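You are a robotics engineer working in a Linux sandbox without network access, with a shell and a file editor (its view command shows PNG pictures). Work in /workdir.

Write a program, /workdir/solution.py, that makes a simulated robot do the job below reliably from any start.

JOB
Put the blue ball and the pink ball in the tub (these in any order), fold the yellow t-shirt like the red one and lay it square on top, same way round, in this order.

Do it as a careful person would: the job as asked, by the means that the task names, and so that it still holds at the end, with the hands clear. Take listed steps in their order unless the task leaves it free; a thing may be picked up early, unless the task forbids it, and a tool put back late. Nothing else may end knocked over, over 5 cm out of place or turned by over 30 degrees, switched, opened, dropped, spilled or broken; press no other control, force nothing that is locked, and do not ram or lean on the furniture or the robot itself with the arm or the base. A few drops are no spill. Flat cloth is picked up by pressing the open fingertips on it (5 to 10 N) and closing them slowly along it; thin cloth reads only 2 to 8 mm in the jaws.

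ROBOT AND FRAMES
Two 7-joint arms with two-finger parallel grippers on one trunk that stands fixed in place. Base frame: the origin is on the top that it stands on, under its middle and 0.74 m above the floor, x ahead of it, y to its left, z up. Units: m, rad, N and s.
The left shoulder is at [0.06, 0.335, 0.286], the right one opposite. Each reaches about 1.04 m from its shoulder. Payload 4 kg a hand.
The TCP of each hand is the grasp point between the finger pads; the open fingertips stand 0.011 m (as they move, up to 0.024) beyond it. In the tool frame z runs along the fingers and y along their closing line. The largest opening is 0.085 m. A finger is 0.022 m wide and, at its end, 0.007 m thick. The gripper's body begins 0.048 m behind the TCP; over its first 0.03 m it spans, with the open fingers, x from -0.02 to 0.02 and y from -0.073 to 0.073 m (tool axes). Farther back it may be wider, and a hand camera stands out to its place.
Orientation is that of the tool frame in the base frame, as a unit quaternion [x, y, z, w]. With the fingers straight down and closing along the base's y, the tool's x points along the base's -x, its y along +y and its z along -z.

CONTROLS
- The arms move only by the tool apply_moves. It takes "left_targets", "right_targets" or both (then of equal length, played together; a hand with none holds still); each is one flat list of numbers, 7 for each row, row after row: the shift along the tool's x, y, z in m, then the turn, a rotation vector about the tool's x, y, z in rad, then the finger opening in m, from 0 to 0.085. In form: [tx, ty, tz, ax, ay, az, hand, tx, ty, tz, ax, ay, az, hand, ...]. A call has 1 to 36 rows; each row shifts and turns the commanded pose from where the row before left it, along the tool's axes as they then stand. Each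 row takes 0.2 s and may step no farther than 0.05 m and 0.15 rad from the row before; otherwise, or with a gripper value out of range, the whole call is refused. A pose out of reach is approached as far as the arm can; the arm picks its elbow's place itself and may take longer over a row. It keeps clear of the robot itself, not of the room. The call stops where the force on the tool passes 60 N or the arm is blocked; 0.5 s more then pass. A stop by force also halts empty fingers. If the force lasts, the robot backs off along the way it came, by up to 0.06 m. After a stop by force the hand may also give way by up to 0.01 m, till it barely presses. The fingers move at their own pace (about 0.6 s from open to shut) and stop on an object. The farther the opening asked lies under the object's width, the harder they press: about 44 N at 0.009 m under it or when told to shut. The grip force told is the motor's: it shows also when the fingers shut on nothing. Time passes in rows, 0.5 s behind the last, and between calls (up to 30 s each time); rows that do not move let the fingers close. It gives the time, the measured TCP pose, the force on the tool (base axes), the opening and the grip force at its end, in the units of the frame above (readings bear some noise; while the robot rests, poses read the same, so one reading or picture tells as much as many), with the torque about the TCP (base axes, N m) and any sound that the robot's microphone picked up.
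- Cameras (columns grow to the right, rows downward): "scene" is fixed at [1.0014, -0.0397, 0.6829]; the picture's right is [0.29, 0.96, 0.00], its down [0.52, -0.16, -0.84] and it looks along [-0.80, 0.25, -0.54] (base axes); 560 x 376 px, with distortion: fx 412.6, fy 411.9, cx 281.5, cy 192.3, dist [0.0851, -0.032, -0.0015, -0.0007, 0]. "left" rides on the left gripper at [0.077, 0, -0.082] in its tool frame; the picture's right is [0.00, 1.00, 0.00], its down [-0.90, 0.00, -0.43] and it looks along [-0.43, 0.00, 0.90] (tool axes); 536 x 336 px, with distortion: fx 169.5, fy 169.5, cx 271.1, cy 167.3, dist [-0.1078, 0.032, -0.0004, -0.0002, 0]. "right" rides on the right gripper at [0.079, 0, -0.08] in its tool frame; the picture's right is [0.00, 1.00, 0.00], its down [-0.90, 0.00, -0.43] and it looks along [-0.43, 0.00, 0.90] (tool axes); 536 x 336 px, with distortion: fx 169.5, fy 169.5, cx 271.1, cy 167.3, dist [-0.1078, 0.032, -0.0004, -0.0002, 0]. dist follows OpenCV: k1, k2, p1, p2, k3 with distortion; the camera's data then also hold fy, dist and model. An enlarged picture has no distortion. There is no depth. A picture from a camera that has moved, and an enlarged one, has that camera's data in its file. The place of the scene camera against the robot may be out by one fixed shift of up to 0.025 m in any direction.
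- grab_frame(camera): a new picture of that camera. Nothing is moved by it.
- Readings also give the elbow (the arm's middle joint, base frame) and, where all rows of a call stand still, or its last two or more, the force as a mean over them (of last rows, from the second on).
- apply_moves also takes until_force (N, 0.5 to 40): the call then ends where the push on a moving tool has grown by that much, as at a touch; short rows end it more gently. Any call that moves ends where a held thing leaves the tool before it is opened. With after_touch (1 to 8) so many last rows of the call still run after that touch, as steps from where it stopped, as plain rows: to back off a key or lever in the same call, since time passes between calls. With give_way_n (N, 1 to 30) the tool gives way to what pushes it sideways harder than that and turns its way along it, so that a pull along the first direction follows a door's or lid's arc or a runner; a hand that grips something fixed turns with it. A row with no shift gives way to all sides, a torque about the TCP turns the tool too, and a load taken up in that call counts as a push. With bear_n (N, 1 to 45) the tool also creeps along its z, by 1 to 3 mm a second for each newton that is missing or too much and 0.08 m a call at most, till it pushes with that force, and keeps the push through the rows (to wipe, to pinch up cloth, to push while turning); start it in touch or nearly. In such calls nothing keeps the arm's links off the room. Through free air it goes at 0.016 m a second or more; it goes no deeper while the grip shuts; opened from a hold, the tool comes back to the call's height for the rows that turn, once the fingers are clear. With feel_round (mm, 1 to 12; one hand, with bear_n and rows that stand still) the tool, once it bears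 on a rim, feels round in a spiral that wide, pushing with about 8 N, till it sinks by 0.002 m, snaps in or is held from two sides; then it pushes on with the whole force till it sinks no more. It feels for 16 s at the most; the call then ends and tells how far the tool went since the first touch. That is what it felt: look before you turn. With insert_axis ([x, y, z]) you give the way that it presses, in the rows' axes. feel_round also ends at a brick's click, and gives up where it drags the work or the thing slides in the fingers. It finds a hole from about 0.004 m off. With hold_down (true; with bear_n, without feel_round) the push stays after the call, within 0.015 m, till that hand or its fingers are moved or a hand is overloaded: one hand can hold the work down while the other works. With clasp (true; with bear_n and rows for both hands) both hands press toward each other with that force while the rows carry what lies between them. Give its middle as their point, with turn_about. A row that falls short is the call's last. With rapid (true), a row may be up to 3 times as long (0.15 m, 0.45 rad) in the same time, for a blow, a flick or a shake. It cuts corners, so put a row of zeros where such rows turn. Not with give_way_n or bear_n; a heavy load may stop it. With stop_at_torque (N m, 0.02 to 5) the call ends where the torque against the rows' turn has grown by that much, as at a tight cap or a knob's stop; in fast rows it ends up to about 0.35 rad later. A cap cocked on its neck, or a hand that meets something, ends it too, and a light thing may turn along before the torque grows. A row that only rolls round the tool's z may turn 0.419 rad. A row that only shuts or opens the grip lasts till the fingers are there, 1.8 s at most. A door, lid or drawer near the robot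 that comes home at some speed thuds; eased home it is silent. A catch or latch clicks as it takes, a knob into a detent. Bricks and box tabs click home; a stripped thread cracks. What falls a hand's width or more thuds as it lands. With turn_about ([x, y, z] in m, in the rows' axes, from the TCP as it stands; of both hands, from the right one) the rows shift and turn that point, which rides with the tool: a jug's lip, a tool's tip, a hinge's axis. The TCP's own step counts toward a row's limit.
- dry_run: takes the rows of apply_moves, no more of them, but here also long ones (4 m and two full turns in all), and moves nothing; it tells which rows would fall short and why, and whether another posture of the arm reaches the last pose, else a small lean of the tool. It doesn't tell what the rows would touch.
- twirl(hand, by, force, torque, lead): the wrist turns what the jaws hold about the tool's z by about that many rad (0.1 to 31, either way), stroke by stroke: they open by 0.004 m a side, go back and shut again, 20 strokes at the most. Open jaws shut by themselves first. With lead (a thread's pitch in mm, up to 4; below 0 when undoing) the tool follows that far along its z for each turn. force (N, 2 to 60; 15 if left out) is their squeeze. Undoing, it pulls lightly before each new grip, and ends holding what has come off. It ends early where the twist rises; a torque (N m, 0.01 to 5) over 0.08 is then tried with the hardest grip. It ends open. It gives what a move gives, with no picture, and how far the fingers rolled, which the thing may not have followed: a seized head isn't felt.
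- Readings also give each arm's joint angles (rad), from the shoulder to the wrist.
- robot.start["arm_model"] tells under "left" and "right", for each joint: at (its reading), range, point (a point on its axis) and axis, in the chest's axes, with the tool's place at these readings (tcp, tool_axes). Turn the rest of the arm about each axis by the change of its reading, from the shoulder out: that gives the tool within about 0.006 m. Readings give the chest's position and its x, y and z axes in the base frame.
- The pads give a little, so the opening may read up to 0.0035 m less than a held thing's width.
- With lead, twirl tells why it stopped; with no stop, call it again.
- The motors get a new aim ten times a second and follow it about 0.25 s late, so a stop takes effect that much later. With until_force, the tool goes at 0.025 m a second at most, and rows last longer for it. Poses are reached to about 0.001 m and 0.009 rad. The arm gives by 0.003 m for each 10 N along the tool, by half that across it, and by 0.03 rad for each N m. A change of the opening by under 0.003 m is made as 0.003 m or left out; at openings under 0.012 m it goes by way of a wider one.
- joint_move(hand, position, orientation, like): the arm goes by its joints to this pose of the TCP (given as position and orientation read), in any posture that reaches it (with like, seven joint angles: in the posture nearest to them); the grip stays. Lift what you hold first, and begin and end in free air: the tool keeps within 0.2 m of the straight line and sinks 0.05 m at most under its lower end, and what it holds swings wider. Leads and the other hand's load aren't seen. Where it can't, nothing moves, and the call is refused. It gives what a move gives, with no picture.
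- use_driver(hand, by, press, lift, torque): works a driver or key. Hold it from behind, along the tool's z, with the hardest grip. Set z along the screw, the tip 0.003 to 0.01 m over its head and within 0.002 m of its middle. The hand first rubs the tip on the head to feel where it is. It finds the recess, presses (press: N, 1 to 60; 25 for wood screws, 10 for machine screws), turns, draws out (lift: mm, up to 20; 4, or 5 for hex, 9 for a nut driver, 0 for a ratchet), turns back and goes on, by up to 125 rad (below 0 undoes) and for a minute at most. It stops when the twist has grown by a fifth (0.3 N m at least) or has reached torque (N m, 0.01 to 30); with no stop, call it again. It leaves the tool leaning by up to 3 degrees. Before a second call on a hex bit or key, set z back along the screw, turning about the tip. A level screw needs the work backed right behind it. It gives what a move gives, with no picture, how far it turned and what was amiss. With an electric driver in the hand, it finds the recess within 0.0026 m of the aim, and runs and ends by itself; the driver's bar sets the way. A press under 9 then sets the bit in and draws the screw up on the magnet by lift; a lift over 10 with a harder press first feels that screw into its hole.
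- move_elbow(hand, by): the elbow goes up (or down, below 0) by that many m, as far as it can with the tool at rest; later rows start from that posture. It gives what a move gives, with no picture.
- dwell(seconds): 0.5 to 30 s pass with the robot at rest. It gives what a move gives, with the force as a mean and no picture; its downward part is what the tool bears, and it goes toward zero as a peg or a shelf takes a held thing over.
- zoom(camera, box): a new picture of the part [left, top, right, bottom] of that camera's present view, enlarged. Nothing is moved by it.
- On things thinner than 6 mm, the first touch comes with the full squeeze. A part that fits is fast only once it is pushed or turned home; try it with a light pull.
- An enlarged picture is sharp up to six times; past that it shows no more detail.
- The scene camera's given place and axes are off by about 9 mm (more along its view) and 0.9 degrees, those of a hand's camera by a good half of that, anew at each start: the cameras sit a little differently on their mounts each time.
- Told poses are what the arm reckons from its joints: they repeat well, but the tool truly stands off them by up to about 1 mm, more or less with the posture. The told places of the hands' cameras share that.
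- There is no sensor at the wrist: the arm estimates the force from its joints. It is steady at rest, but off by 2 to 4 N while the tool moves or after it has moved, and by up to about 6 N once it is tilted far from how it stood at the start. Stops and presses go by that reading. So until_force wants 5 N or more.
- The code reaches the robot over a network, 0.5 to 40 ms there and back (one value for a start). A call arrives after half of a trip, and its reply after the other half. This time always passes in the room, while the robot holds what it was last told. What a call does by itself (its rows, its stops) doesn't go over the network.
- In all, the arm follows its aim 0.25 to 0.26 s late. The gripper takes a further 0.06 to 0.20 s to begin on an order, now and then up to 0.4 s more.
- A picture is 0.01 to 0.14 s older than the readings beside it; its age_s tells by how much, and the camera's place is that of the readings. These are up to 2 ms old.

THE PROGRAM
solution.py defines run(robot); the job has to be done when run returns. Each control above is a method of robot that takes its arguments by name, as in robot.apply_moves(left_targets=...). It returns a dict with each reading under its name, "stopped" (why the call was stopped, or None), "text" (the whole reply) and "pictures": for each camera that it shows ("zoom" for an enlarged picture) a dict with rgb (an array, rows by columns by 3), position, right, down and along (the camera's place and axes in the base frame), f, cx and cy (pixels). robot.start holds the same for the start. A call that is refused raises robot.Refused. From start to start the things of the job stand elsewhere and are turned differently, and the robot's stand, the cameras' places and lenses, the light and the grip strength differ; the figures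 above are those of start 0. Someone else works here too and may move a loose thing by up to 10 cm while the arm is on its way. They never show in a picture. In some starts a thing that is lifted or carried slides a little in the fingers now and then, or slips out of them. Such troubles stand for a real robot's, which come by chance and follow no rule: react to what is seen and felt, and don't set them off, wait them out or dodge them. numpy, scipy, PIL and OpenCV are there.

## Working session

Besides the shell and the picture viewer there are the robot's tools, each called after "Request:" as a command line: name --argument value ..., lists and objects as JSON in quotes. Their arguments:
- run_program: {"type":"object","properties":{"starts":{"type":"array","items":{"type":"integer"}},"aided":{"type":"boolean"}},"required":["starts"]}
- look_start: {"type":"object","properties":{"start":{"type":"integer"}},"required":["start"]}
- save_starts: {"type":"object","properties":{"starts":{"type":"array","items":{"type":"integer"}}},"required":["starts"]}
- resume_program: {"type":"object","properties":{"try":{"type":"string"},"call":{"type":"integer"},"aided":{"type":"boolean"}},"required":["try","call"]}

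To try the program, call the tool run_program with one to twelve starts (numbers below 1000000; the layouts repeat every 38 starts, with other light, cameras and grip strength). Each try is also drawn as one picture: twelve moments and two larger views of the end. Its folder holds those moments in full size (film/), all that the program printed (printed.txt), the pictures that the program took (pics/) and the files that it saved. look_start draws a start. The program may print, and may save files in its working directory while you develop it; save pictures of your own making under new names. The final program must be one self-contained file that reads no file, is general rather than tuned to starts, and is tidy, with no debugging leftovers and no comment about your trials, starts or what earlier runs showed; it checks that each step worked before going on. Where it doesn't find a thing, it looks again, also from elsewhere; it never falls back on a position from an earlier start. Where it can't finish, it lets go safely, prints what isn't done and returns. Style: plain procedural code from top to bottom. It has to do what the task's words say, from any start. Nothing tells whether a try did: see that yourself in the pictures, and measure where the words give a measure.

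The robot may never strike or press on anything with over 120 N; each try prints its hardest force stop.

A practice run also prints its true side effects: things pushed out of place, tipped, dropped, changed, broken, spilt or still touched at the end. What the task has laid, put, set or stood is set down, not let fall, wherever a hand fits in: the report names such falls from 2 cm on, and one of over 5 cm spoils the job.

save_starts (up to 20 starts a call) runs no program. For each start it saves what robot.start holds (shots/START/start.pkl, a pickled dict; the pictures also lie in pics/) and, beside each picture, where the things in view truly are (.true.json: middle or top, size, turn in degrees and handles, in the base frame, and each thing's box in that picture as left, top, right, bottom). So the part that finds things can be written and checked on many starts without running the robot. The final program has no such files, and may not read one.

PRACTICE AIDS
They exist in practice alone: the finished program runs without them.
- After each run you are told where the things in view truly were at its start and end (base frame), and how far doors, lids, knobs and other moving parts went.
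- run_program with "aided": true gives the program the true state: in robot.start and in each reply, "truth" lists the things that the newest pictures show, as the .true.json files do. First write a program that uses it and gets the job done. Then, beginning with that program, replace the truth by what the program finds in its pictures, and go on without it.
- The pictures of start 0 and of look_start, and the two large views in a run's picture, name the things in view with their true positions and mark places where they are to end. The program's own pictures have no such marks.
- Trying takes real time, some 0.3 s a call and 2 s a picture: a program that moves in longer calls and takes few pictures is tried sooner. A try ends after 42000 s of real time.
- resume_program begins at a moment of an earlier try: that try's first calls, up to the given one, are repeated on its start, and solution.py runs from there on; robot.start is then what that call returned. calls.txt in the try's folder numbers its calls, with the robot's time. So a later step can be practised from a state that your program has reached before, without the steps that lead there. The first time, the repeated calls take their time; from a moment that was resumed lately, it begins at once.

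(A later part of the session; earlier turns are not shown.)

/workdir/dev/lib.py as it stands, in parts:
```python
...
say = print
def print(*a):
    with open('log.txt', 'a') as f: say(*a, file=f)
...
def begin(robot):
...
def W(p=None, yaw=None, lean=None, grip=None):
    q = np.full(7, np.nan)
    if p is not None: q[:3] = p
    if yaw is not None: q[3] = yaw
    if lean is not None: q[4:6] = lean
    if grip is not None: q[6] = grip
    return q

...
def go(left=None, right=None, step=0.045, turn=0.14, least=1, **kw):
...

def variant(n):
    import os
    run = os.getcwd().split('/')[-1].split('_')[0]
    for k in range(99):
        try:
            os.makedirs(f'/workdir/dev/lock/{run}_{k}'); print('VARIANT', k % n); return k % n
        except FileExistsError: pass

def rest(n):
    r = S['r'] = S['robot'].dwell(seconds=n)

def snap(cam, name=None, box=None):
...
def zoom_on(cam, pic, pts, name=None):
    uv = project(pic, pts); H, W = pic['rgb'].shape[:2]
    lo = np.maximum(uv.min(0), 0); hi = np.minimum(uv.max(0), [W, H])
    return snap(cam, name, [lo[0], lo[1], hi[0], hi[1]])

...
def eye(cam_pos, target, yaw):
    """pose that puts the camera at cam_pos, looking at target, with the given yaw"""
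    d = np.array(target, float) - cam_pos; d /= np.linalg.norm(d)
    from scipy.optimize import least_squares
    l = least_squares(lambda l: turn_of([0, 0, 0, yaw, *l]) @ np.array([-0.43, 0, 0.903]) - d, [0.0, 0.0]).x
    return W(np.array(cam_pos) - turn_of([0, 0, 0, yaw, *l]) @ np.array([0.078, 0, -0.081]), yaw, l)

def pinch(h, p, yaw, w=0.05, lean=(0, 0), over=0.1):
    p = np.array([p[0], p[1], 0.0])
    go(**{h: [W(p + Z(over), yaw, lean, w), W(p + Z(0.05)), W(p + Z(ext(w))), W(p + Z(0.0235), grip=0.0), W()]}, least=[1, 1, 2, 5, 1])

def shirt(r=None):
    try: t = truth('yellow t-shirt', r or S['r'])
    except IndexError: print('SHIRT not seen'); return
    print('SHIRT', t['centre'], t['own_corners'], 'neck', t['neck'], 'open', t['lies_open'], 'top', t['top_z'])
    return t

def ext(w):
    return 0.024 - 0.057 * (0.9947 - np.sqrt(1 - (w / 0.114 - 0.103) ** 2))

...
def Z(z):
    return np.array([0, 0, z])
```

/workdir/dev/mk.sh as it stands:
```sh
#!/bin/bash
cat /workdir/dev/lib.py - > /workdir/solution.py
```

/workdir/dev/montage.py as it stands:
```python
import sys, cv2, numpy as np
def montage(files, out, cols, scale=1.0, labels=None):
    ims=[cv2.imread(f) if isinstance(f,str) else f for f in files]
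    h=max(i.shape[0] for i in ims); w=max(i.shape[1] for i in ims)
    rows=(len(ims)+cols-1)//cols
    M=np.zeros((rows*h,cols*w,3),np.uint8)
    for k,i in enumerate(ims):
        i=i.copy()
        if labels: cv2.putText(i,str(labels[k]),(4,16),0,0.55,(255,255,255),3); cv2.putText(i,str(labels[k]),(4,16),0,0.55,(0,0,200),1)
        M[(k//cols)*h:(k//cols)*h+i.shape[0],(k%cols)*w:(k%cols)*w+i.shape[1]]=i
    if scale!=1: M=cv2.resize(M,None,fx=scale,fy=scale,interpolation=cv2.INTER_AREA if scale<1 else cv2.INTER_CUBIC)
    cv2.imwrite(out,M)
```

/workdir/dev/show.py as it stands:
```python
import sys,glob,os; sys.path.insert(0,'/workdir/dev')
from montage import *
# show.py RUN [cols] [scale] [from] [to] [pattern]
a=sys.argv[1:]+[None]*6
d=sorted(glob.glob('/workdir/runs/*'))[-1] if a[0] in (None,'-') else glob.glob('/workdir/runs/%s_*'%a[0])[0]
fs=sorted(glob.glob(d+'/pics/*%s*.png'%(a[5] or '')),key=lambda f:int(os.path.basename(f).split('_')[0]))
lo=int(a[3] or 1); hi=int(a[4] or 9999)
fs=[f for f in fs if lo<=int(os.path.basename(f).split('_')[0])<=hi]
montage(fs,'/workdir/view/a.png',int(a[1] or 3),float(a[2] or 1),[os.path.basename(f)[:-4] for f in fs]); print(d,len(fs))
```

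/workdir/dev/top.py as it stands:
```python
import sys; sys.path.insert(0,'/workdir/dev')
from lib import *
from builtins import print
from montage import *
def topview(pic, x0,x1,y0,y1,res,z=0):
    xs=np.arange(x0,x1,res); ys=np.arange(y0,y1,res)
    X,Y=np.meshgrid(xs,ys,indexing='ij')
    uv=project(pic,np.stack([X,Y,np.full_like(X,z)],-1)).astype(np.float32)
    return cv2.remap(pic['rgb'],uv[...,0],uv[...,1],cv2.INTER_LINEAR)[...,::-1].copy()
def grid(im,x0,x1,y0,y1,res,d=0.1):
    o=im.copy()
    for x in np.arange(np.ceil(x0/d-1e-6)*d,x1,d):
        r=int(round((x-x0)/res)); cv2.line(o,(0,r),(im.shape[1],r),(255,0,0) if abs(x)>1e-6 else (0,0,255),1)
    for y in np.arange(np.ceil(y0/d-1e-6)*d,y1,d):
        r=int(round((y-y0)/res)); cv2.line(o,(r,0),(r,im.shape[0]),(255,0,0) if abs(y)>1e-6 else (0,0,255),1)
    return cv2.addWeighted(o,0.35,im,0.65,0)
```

```bash
cd /workdir; cat runs/008_start25/log.txt; cat runs/008_start25/calls.txt; ls runs/008_start25/pics runs/008_start25/film
```

```text
{'robot': <__main__.Robot object at 0x7f39a69bd160>, 'r': {'stopped': None, 'text': '1.96 times; it has an f, cx and cy of its own', 'time': 22.3, 'left_position': [0.48, 0.299, 0.0815], 'left_orientation': [0.866, 0.501, 0.002, 0.001], 'left_wrist_force': [-0.9, -1.7, -1.3], 'left_wrist_torque': [0.08, -0.12, 0.0], 'left_grip_width': 0.0046, 'left_grip_force': 30.0, 'left_joint angles': [-0.021, 0.579, -0.131, 1.908, 0.117, 0.66, -1.229], 'left_elbow': [0.2901, 0.34, 0.6379], 'right_position': [0.2505, -0.0771, 0.2509], 'right_orientation': [0.682, 0.684, 0.182, -0.185], 'right_wrist_force': [0.0, 0.0, -0.3], 'right_wrist_torque': [0.06, -0.25, 0.04], 'right_grip_width': 0.0511, 'right_grip_force': 0.2, 'right_joint angles': [0.668, -0.098, 0.187, 2.3, -0.648, 0.792, 1.522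], 'right_elbow': [0.0319, -0.3592, 0.705], 'chest position': [-0.0002, -0.0, 0.2857], 'chest axes': [[1.0, 0.0, 0.0], [0.0, 1.0, 0.0], [0.0, 0.0, 1.0]], '1.96 times; it has an f, cx and cy of its own': '', 'truth': [{'name': 'blue ball', 'centre': [0.311, 0.327, 0.024], 'size': [0.051, 0.051, 0.048], 'yaw': 6.0, 'tilt': 0, 'foot_top_z': [0.0, 0.048]}, {'name': 'tub', 'top': [0.38, 0.583, 0.004], 'size': [0.129, 0.068], 'yaw': 82.0}, {'name': 'pink ball', 'centre': [0.336, 0.225, 0.024], 'size': [0.051, 0.051, 0.048], 'yaw': -5.0, 'tilt': 0, 'foot_top_z': [0.0, 0.048]}, {'name': 'yellow t-shirt', 'centre': [0.353, 0.113, 0.017], 'corners': [[0.493, 0.318, 0.07], [0.486, 0.322, 0.07], [0.176, 0.018, 0.011], [0.329, -0.079, 0.008]], 'top_z': 0.088, 'own_corners': [[0.284, 0.112, 0.001], [0.308, -0.022, 0.002], [0.216, -0.015, 0.01], [0.484, 0.31, 0.056]], 'lies_open': 0.36, 'neck': [0.401, 0.117, 0.02]}, {'name': 'tub', 'centre': [0.38, 0.583, 0.015], 'size': [0.135, 0.074, 0.03], 'yaw': 82.0, 'tilt': 0, 'foot_top_z': [0.0, 0.03]}, {'name': 'folded red t-shirt', 'centre': [0.127, 0.548, 0.031], 'size': [0.189, 0.229, 0.021], 'yaw': 101.0, 'tilt': 0, 'foot_top_z': [0.021, 0.042]}, {'name': 'folded green t-shirt', 'centre': [0.116, 0.536, 0.01], 'size': [0.189, 0.229, 0.021], 'yaw': 99.0, 'tilt': 0, 'foot_top_z': [-0.002, 0.022]}], 'pictures': {'zoom': {'position': array([ 0.2518, -0.051 ,  0.3603]), 'right': array([ 1.    ,  0.0023, -0.0036]), 'down': array([ 0.002 , -0.9967, -0.0808]), 'along': array([-0.0037,  0.0808, -0.9967]), 'f': 332.8, 'cx': 267.0, 'cy': 212.4, 'age_s': 0.092, 'rgb': array([[[134, 120,  91],
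        [140, 125,  99],
        [140, 126, 100],
        ...,
        [156, 108,  68],
        [155, 107,  67],
        [165, 117,  75]],

       [[140, 127,  97],
        [138, 122,  95],
        [137, 121,  95],
        ...,
        [152, 103,  61],
        [148,  98,  57],
        [161, 114,  71]],

       [[137, 123,  93],
        [135, 120,  92],
        [135, 118,  91],
        ...,
        [153, 105,  61],
        [149, 101,  57],
        [164, 119,  73]],

       ...,

       [[138, 126,  94],
        [139, 127,  98],
        [141, 127, 100],
        ...,
        [135,  94,  53],
        [139,  97,  54],
        [144, 102,  58]],

       [[141, 127,  97],
        [138, 125,  96],
        [140, 126,  99],
        ...,
        [135,  96,  54],
        [143, 102,  59],
        [141, 101,  57]],

       [[139, 126,  96],
        [138, 126,  98],
        [140, 126,  99],
        ...,
        [137,  96,  55],
        [141, 101,  57],
        [143, 100,  57]]], shape=(332, 536, 3), dtype=uint8)}}, 'arm_model': {'left': {'at': [-0.50754, 0.403, 0.25377, 1.45997, -0.10297, 1.29119, -2.37051], 'range': [[-3.05433, 3.05433], [-2.19911, 2.19911], [-3.05433, 3.05433], [0.03491, 2.53073], [-3.05433, 3.05433], [-2.04204, 2.04204], [-3.05433, 3.05433]], 'point': [[0.06, 0.33, -0.1283], [0.0574, 0.3347, 0.0], [0.1264, 0.3804, 0.1936], [0.2028, 0.4158, 0.3865], [0.3509, 0.5506, 0.3284], [0.4241, 0.6214, 0.2992], [0.4243, 0.6213, 0.1318]], 'axis': [[0.0, 0.0, -1.0], [-0.486, 0.8739, 0.0], [0.3427, 0.1906, 0.9199], [-0.6723, 0.7337, 0.0985], [0.69, 0.6693, -0.2755], [-0.6963, 0.7177, -0.0004], [0.0006, 0.0001, -1.0]], 'slides': [False, False, False, False, False, False, False], 'tcp': [0.4244, 0.6213, -0.0103], 'tool_axes': [[-1.0, 0.0009, -0.0006], [0.0009, 1.0, 0.0001], [0.0006,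 0.0001, -1.0]]}, 'right': {'at': [0.85643, 0.6634, 0.08343, 0.954, -0.05184, 1.52577, 2.35358], 'range': [[-3.05433, 3.05433], [-2.19911, 2.19911], [-3.05433, 3.05433], [0.03491, 2.53073], [-3.05433, 3.05433], [-2.04204, 2.04204], [-3.05433, 3.05433]], 'point': [[0.06, -0.33, -0.1283], [0.0641, -0.3335, 0.0], [0.1538, -0.2398, 0.1658], [0.2341, -0.1375, 0.3312], [0.3764, 0.0147, 0.3216], [0.4509, 0.0898, 0.3168], [0.4507, 0.0901, 0.1494]], 'axis': [[0.0, 0.0, 1.0], [-0.7555, 0.6552, 0.0], [-0.4035, -0.4652, -0.7879], [-0.7099, 0.7025, -0.0513], [-0.7043, -0.7085, 0.0448], [-0.7092, 0.705, 0.0004], [0.0002, -0.0005, 1.0]], 'slides': [False, False, False, False, False, False, False], 'tcp': [0.4507, 0.0901, 0.0073], 'tool_axes': [[-1.0, -0.0003, 0.0002], [-0.0003, 1.0, 0.0005], [-0.0002, 0.0005, -1.0]]}}}, 'left': array([ 4.80000000e-01,  2.99000000e-01,  8.15000000e-02, -1.19899353e+02,
        2.55637880e-01,  1.55695260e-02,  0.00000000e+00]), 'right': array([ 2.50500000e-01, -7.71000000e-02,  2.50900000e-01, -8.98322233e+01,
       -2.89894661e-01,  3.00763311e+01,  5.11000000e-02])}
[t=25.7 n=8 real 21s] left [0.4502, 0.2501, 0.1489] err=[0.0002, 0.0001, -0.0011] w=0.05 F=[-0.6, -1.1, -0.5] right [0.3008, -0.0299, 0.1199] err=[0.0008, 0.0001, -0.0001] w=0.0399 F=[-0.8, -0.1, 1.4] 
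[t=28.2 n=7 real 18s] right [0.308, -0.0093, 0.0286] err=[0.003, 0.0027, 0.0051] w=0.0059 F=[1.0, 0.0, 11.3] 
[t=32.4 n=15 real 41s] left [0.2134, 0.0304, 0.1493] err=[0.0004, 0.0004, -0.0007] w=0.05 F=[0.8, 0.2, 0.2] right [0.3354, -0.1613, 0.0706] err=[0.0004, 0.0007, 0.0006] w=0.0053 F=[-0.7, 0.9, 1.0] 
SHIRT [0.349, -0.041, 0.018] [[0.287, -0.05, 0.002], [0.324, -0.177, 0.029], [0.272, -0.196, 0.011], [0.411, 0.139, 0.019]] neck [0.395, -0.023, 0.02] open 0.33 top 0.063
1 5.3 s apply_moves
2 10.9 s apply_moves
3 19.2 s apply_moves
4 22.3 s apply_moves
5 22.3 s grab_frame
6 22.3 s zoom
7 25.7 s apply_moves
8 28.2 s apply_moves
9 32.4 s apply_moves
10 32.4 s grab_frame
runs/008_start25/film:
00_0s.png
01_5s.png
02_5s.png
03_11s.png
04_11s.png
05_19s.png
06_19s.png
07_26s.png
08_26s.png
09_32s.png
10_32s.png
11_32s.png

runs/008_start25/pics:
010_zoom.json
010_zoom.png
016_left.json
016_left.png
```

View /workdir/runs/008_start25/film.png

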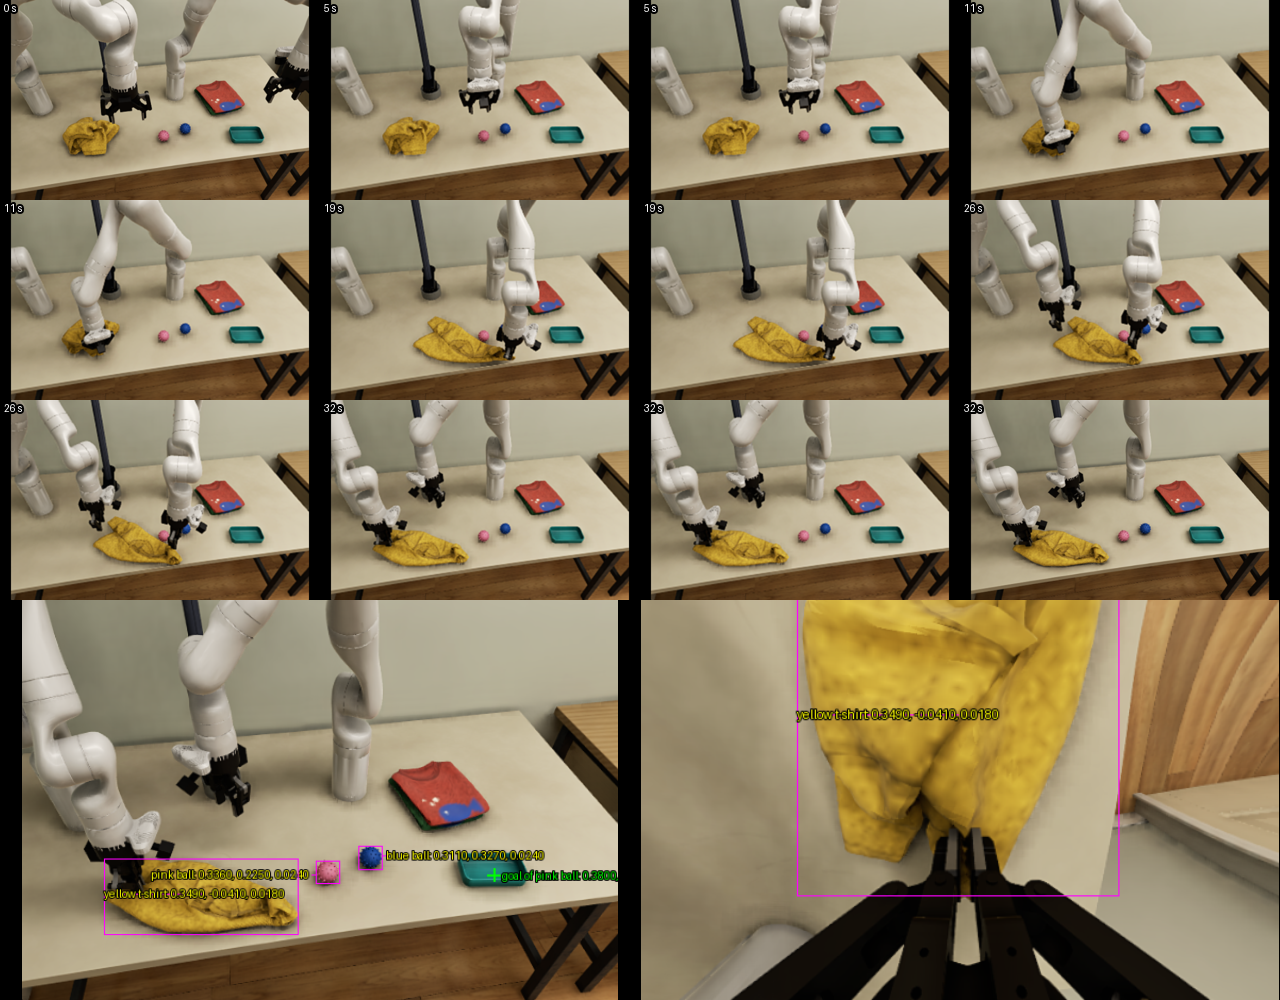

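```bash
cd /workdir; python3 - <<'E'
s=open('dev/lib.py').read()
s=s.replace("W(p + Z(0.0235), grip=0.0), W()]}, least=[1, 1, 2, 5, 1])","W(p + Z(0.0235), grip=0.0), W()]}, least=[1, 1, 2, 1, 1])")
open('dev/lib.py','w').write(s)
E
dev/mk.sh <<'E'

def run(robot):
    begin(robot)
    B = np.array([0.205, -0.005, 0])
    pinch('right', B, -150, 0.045)
    go(right=[W([0.25, -0.05, 0.2]), W([0.42, -0.2, 0.4], -100), W([0.58, -0.21, 0.42], -90), W()], left=[W([0.48, 0.28, 0.2]), W([0.52, 0.22, 0.4], -100), W([0.58, 0.21, 0.42], -90), W()], least=[1, 1, 1, 4])
    snap('scene'); shirt()
    go(right=[W([0.52, -0.21, 0.08]), W([0.35, -0.21, 0.06]), W([0.18, -0.21, 0.06], None, (-35, 0))], left=[W([0.52, 0.21, 0.08]), W([0.35, 0.21, 0.06]), W([0.18, 0.21, 0.06], None, (-35, 0))], step=[0.045, 0.03, 0.03])
    snap('scene'); shirt()
    go(right=[W([0.18, -0.21, 0.035]), W(grip=0.04), W([0.3, -0.3, 0.2], None, (0, 0))], left=[W([0.18, 0.21, 0.035]), W(grip=0.04), W([0.3, 0.3, 0.2], None, (0, 0))])
    go(right=eye(np.array([0.33, -0.05, 0.45]), [0.33, 0, 0], -90)); p = snap('right'); shirt()
    c = np.array([0.33, 0.0, 0])
    zoom_on('right', p, [c + [0.27, 0.27, 0], c - [0.27, 0.27, 0]])
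E
```

```text
(no output)
```

Request:
resume_program --try "runs/007_start25" --call 6 --aided true

```text
start 25: the program ran to its end; ended at 42 s after 9 calls; force stops 0; side effects: none; picture: runs/009_start25/film.png
truly, at the start (base frame, m): blue ball middle [0.311, 0.327, 0.024], turned 6.0 degrees; tub top [0.38, 0.583, 0.004], turned 82.0 degrees; pink ball middle [0.336, 0.225, 0.024], turned -5.0 degrees; yellow t-shirt middle [0.276, -0.096, 0.029], its own corners (two of the hem, then the upper outer ends) [[0.345, -0.065, 0.002], [0.314, -0.058, 0.001], [0.224, -0.13, 0.001], [0.357, -0.026, 0.002]], the middle of its top edge [0.344, -0.114, 0.036], 22% lying open; tub middle [0.38, 0.583, 0.015], turned 82.0 degrees; folded red t-shirt middle [0.127, 0.548, 0.031], turned 101.0 degrees; folded green t-shirt middle [0.116, 0.536, 0.01], turned 99.0 degrees
truly, at the end (base frame, m): blue ball middle [0.311, 0.327, 0.024], turned 6.0 degrees; tub top [0.38, 0.583, 0.004], turned 82.0 degrees; pink ball middle [0.155, 0.318, 0.024], turned 172.0 degrees; yellow t-shirt middle [0.269, 0.008, 0.005], its own corners (two of the hem, then the upper outer ends) [[0.47, 0.169, 0.012], [0.474, -0.14, 0.013], [0.178, -0.219, 0.018], [0.147, 0.229, 0.008]], the middle of its top edge [0.252, 0.015, 0.007], 77% lying open; folded red t-shirt middle [0.127, 0.548, 0.031], turned 101.0 degrees; tub middle [0.38, 0.583, 0.015], turned 82.0 degrees; folded green t-shirt middle [0.116, 0.536, 0.01], turned 99.0 degrees
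```

```bash
cd /workdir; cat $(ls -d runs/* | tail -1)/log.txt; python3 dev/show.py - 2 1.4 11
```

```text
[t=26.8 n=15 real 66s] right [0.2068, -0.0014, 0.0273] err=[0.0018, 0.0036, 0.0038] w=0.0035 F=[-0.5, 1.7, 9.8] 
[t=32.1 n=20 real 52s] left [0.5812, 0.2101, 0.4187] err=[0.0012, 0.0001, -0.0013] w=0.0046 F=[-1.2, -1.2, -0.5] right [0.5798, -0.211, 0.4205] err=[-0.0002, -0.001, 0.0005] w=0.0032 F=[-0.5, 0.3, 0.7] 
SHIRT [0.582, 0.007, 0.28] [[0.582, 0.164, 0.086], [0.586, -0.134, 0.075], [0.581, -0.21, 0.404], [0.58, 0.222, 0.393]] neck [0.628, 0.014, 0.31] open 0.21 top 0.419
[t=36.6 n=20 real 61s] left [0.18, 0.2112, 0.0605] err=[0.0, 0.0012, 0.0005] w=0.0046 F=[-0.4, -0.2, -0.1] right [0.181, -0.209, 0.0599] err=[0.001, 0.001, -0.0001] w=0.0032 F=[0.1, -0.2, 0.1] 
SHIRT [0.269, 0.008, 0.01] [[0.47, 0.169, 0.012], [0.474, -0.14, 0.013], [0.172, -0.208, 0.046], [0.164, 0.222, 0.04]] neck [0.252, 0.015, 0.007] open 0.74 top 0.064
[t=39.7 n=7 real 20s] left [0.3005, 0.2998, 0.1986] err=[0.0005, -0.0002, -0.0014] w=0.0399 F=[-0.3, -0.6, -0.6] right [0.3004, -0.2994, 0.2] err=[0.0004, 0.0006, 0.0] w=0.0403 F=[-0.4, 0.8, 1.1] 
[t=42.2 n=6 real 2s] right [0.3314, -0.0743, 0.3405] err=[0.0014, -0.0007, 0.0004] w=0.0403 F=[1.0, 0.3, 0.5] 
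SHIRT [0.269, 0.008, 0.005] [[0.47, 0.169, 0.012], [0.474, -0.14, 0.013], [0.178, -0.219, 0.018], [0.147, 0.229, 0.008]] neck [0.252, 0.015, 0.007] open 0.77 top 0.038
/workdir/runs/009_start25 5
```

View /workdir/view/a.png

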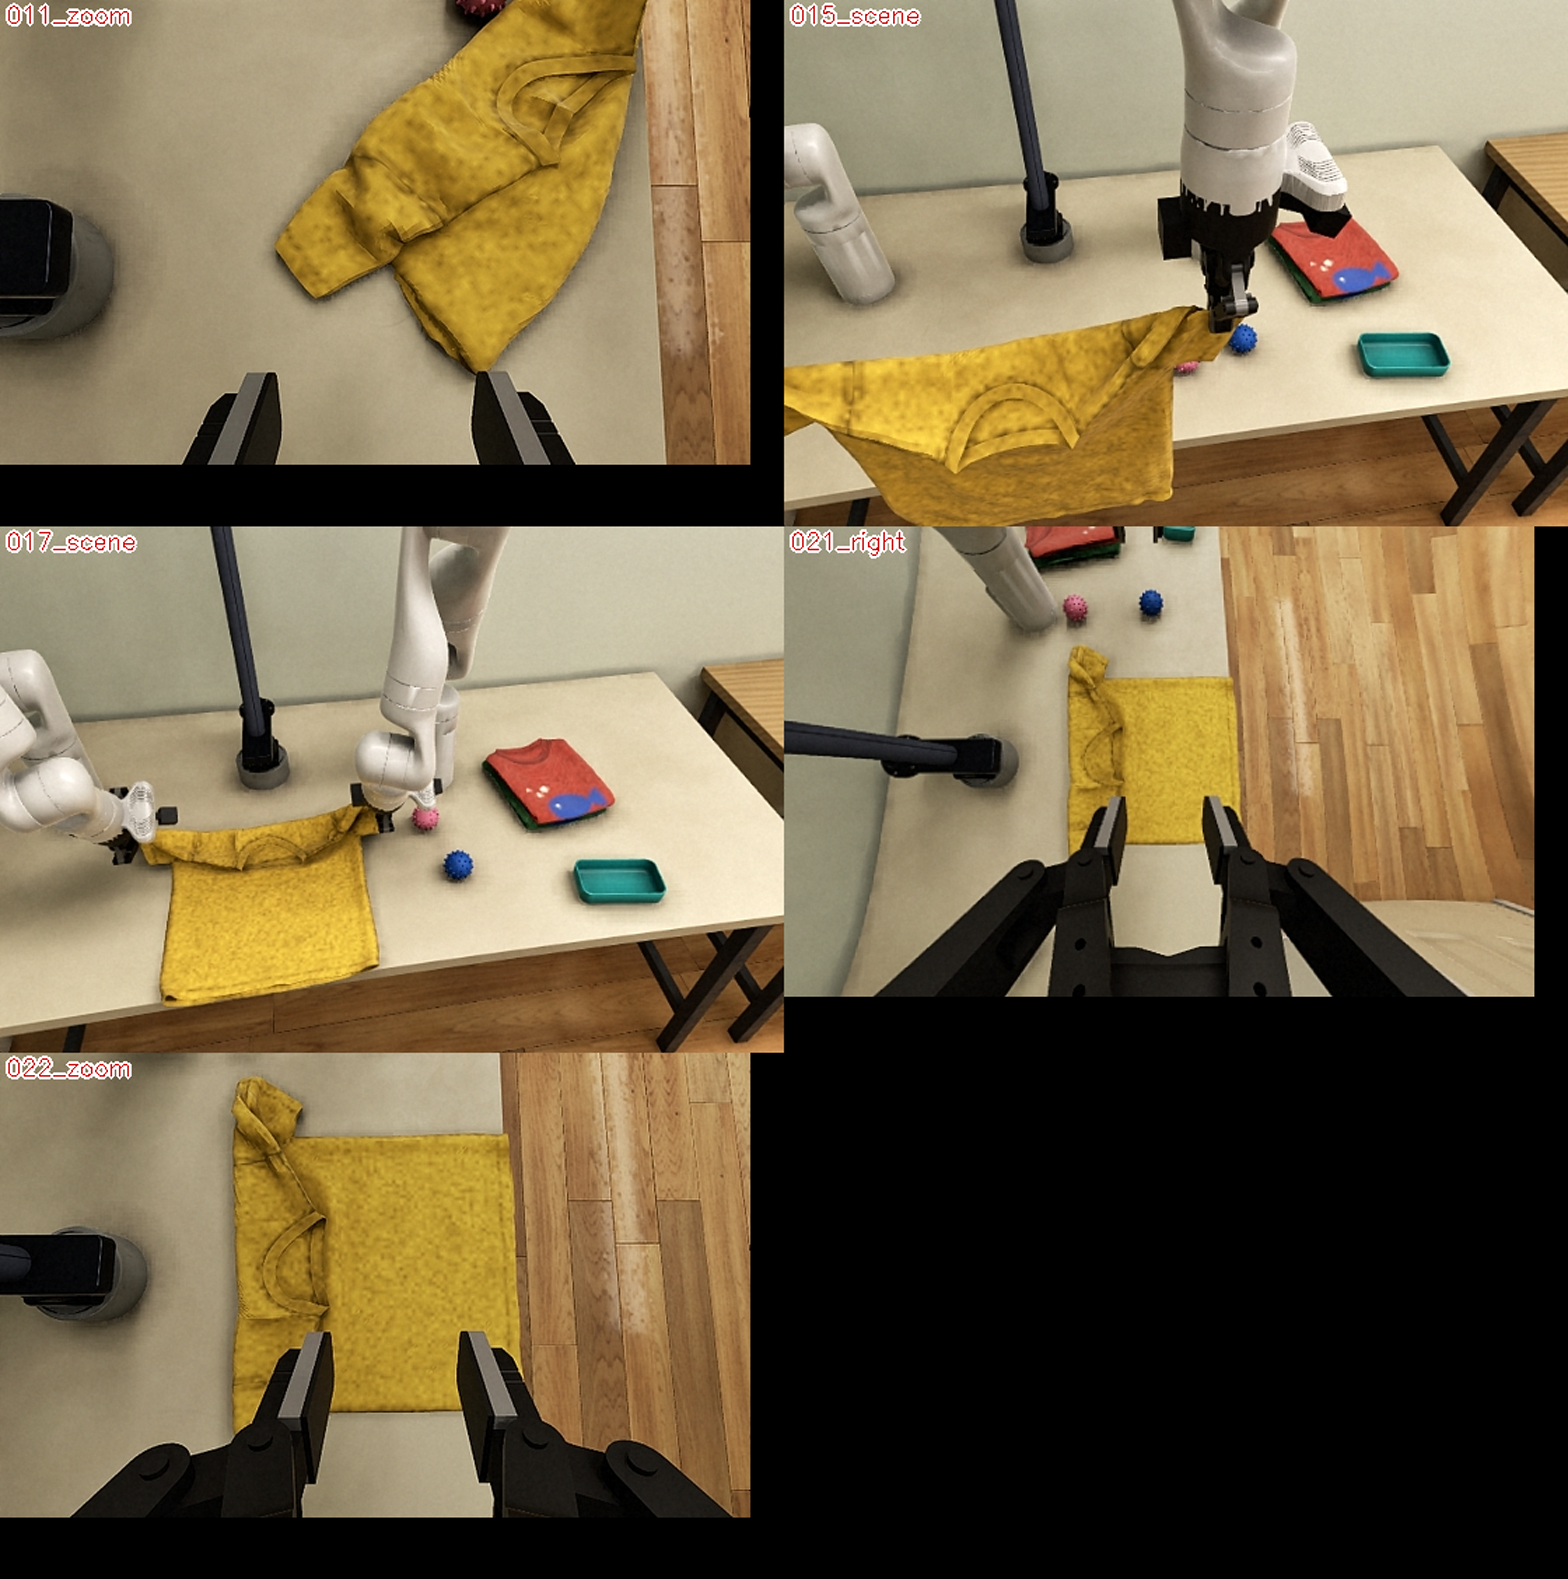

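```bash
cd /workdir; cat > dev/edges.py <<'E'
import sys; sys.path.insert(0,'/workdir/dev')
from top import *
out=[]
for i in range(38):
    d=pickle.load(open(f'shots/{i}/start.pkl','rb'))
    B=(0.25,0.6,-0.1,0.15,0.002)
    im=topview(d['pictures']['right'],*B).astype(float)
    s=(im[...,2]-im[...,0])/(im.sum(2)+30)
    yel=(im[...,0]/(im[...,1]+1)<0.45)&(im[...,2]/(im[...,1]+1)<1.3)
    s=cv2.GaussianBlur(s,(0,0),1); g=np.gradient(s,axis=0)
    g[cv2.dilate(yel.astype(np.uint8),np.ones((9,9)))>0]=0
    e=np.median(g,axis=1).argmax()*0.002+0.25
    out.append(round(float(e),3))
print(list(enumerate(out))); print(sorted(out))
E
python3 dev/edges.py
```

```text
[(0, 0.412), (1, 0.466), (2, 0.322), (3, 0.47), (4, 0.468), (5, 0.368), (6, 0.468), (7, 0.376), (8, 0.47), (9, 0.472), (10, 0.322), (11, 0.464), (12, 0.47), (13, 0.464), (14, 0.47), (15, 0.468), (16, 0.468), (17, 0.47), (18, 0.468), (19, 0.25), (20, 0.47), (21, 0.372), (22, 0.466), (23, 0.42), (24, 0.414), (25, 0.472), (26, 0.412), (27, 0.416), (28, 0.474), (29, 0.464), (30, 0.422), (31, 0.46), (32, 0.478), (33, 0.462), (34, 0.472), (35, 0.462), (36, 0.472), (37, 0.42)]
[0.25, 0.322, 0.322, 0.368, 0.372, 0.376, 0.412, 0.412, 0.414, 0.416, 0.42, 0.42, 0.422, 0.46, 0.462, 0.462, 0.464, 0.464, 0.464, 0.466, 0.466, 0.468, 0.468, 0.468, 0.468, 0.468, 0.47, 0.47, 0.47, 0.47, 0.47, 0.47, 0.472, 0.472, 0.472, 0.472, 0.474, 0.478]
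```

```bash
cd /workdir; cat runs/009_start25/calls.txt | tail -9; python3 - <<'E'
s=open('dev/lib.py').read()
a=s.index('def variant('); b=s.index('def rest(')
s=s[:a]+'''def variant(n, tag):
    import os
    for k in range(99):
        try:
            os.makedirs(f'/workdir/dev/lock/{tag}_{k}'); say('VARIANT', k % n); print('VARIANT', k % n); return k % n
        except FileExistsError: pass

def pinch2(L=None, R=None, w=0.045, over=0.09):
    """each: (point, yaw, lean)"""
    ways = {}
    for h, g in (('left', L), ('right', R)):
        if g is None: continue
        p, yaw, lean = g; p = np.array([p[0], p[1], 0.0])
        ways[h] = [W(p + Z(over), yaw, lean, w), W(p + Z(0.05)), W(p + Z(ext(w) + 0.001)), W(p + Z(0.0245), grip=0.0), W()]
    go(**ways, least=[1, 1, 2, 1, 1])

def overview(c, r=0.27, h='right', z=0.45):
    c = np.array([c[0], c[1], 0.0])
    if h == 'right': go(right=eye(c + [0, -0.1, z], c, -90))
    else: go(left=eye(c + [0, 0.1, z], c, -270))
    p = snap(h); shirt()
    return zoom_on(h, p, [c + [r, r, 0], c - [r, r, 0]])

'''+s[b:]
open('dev/lib.py','w').write(s)
E
dev/mk.sh <<'E'

def run(robot):
    begin(robot)
    v = variant(2, 'a')
    if v == 0:
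        go(right=W([0.45, -0.2, 0.2], -140, (0, 0)))
        pinch2(L=([0.175, -0.21], -180, (0, -15)), R=([0.452, -0.125], -180, (0, 0)))
        go(left=[W([0.22, -0.15, 0.2]), W([0.40, 0.05, 0.42], -250, (0, 0)), W([0.58, 0.14, 0.44], -270), W()],
           right=[W([0.50, -0.12, 0.17]), W([0.58, -0.18, 0.38], -250), W([0.58, -0.17, 0.39], -270), W()], least=[1, 1, 1, 4])
        snap('scene'); shirt()
        go(left=[W([0.50, 0.14, 0.12]), W([0.30, 0.14, 0.06]), W([0.06, 0.14, 0.05], None, (-45, 0))],
           right=[W([0.55, -0.17, 0.09]), W([0.38, -0.17, 0.05]), W([0.14, -0.17, 0.05], None, (-35, 0))], step=[0.045, 0.03, 0.03])
        snap('scene'); shirt()
        go(left=[W([0.06, 0.14, 0.03]), W(grip=0.04), W([0.35, 0.3, 0.2], None, (0, 0))], right=[W([0.14, -0.17, 0.03]), W(grip=0.04), W([0.3, -0.25, 0.2], -200, (0, 0))])
        overview([0.28, 0.02])
    else:
        go(right=W([0.45, -0.2, 0.2], -90, (0, 0)))
        pinch2(L=([0.452, 0.15], -90, (0, 0)), R=([0.455, -0.122], -90, (0, 0)))
        go(left=[W([0.42, 0.145, 0.2]), W([0.38, 0.145, 0.45], None, (10, -10)), W([0.42, 0.2, 0.48], -50 - 0, (0, 10)), W()],
           right=[W([0.42, -0.125, 0.2]), W([0.38, -0.125, 0.45], None, (10, 10)), W([0.2, 0.05, 0.48], -140, (0, 35)), W()], least=[1, 1, 1, 3])
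        snap('scene'); shirt()
E
```

```text
7 26.8 s apply_moves
8 32.1 s apply_moves
9 32.1 s grab_frame
10 36.6 s apply_moves
11 36.6 s grab_frame
12 39.7 s apply_moves
13 42.2 s apply_moves
14 42.2 s grab_frame
15 42.2 s zoom
```

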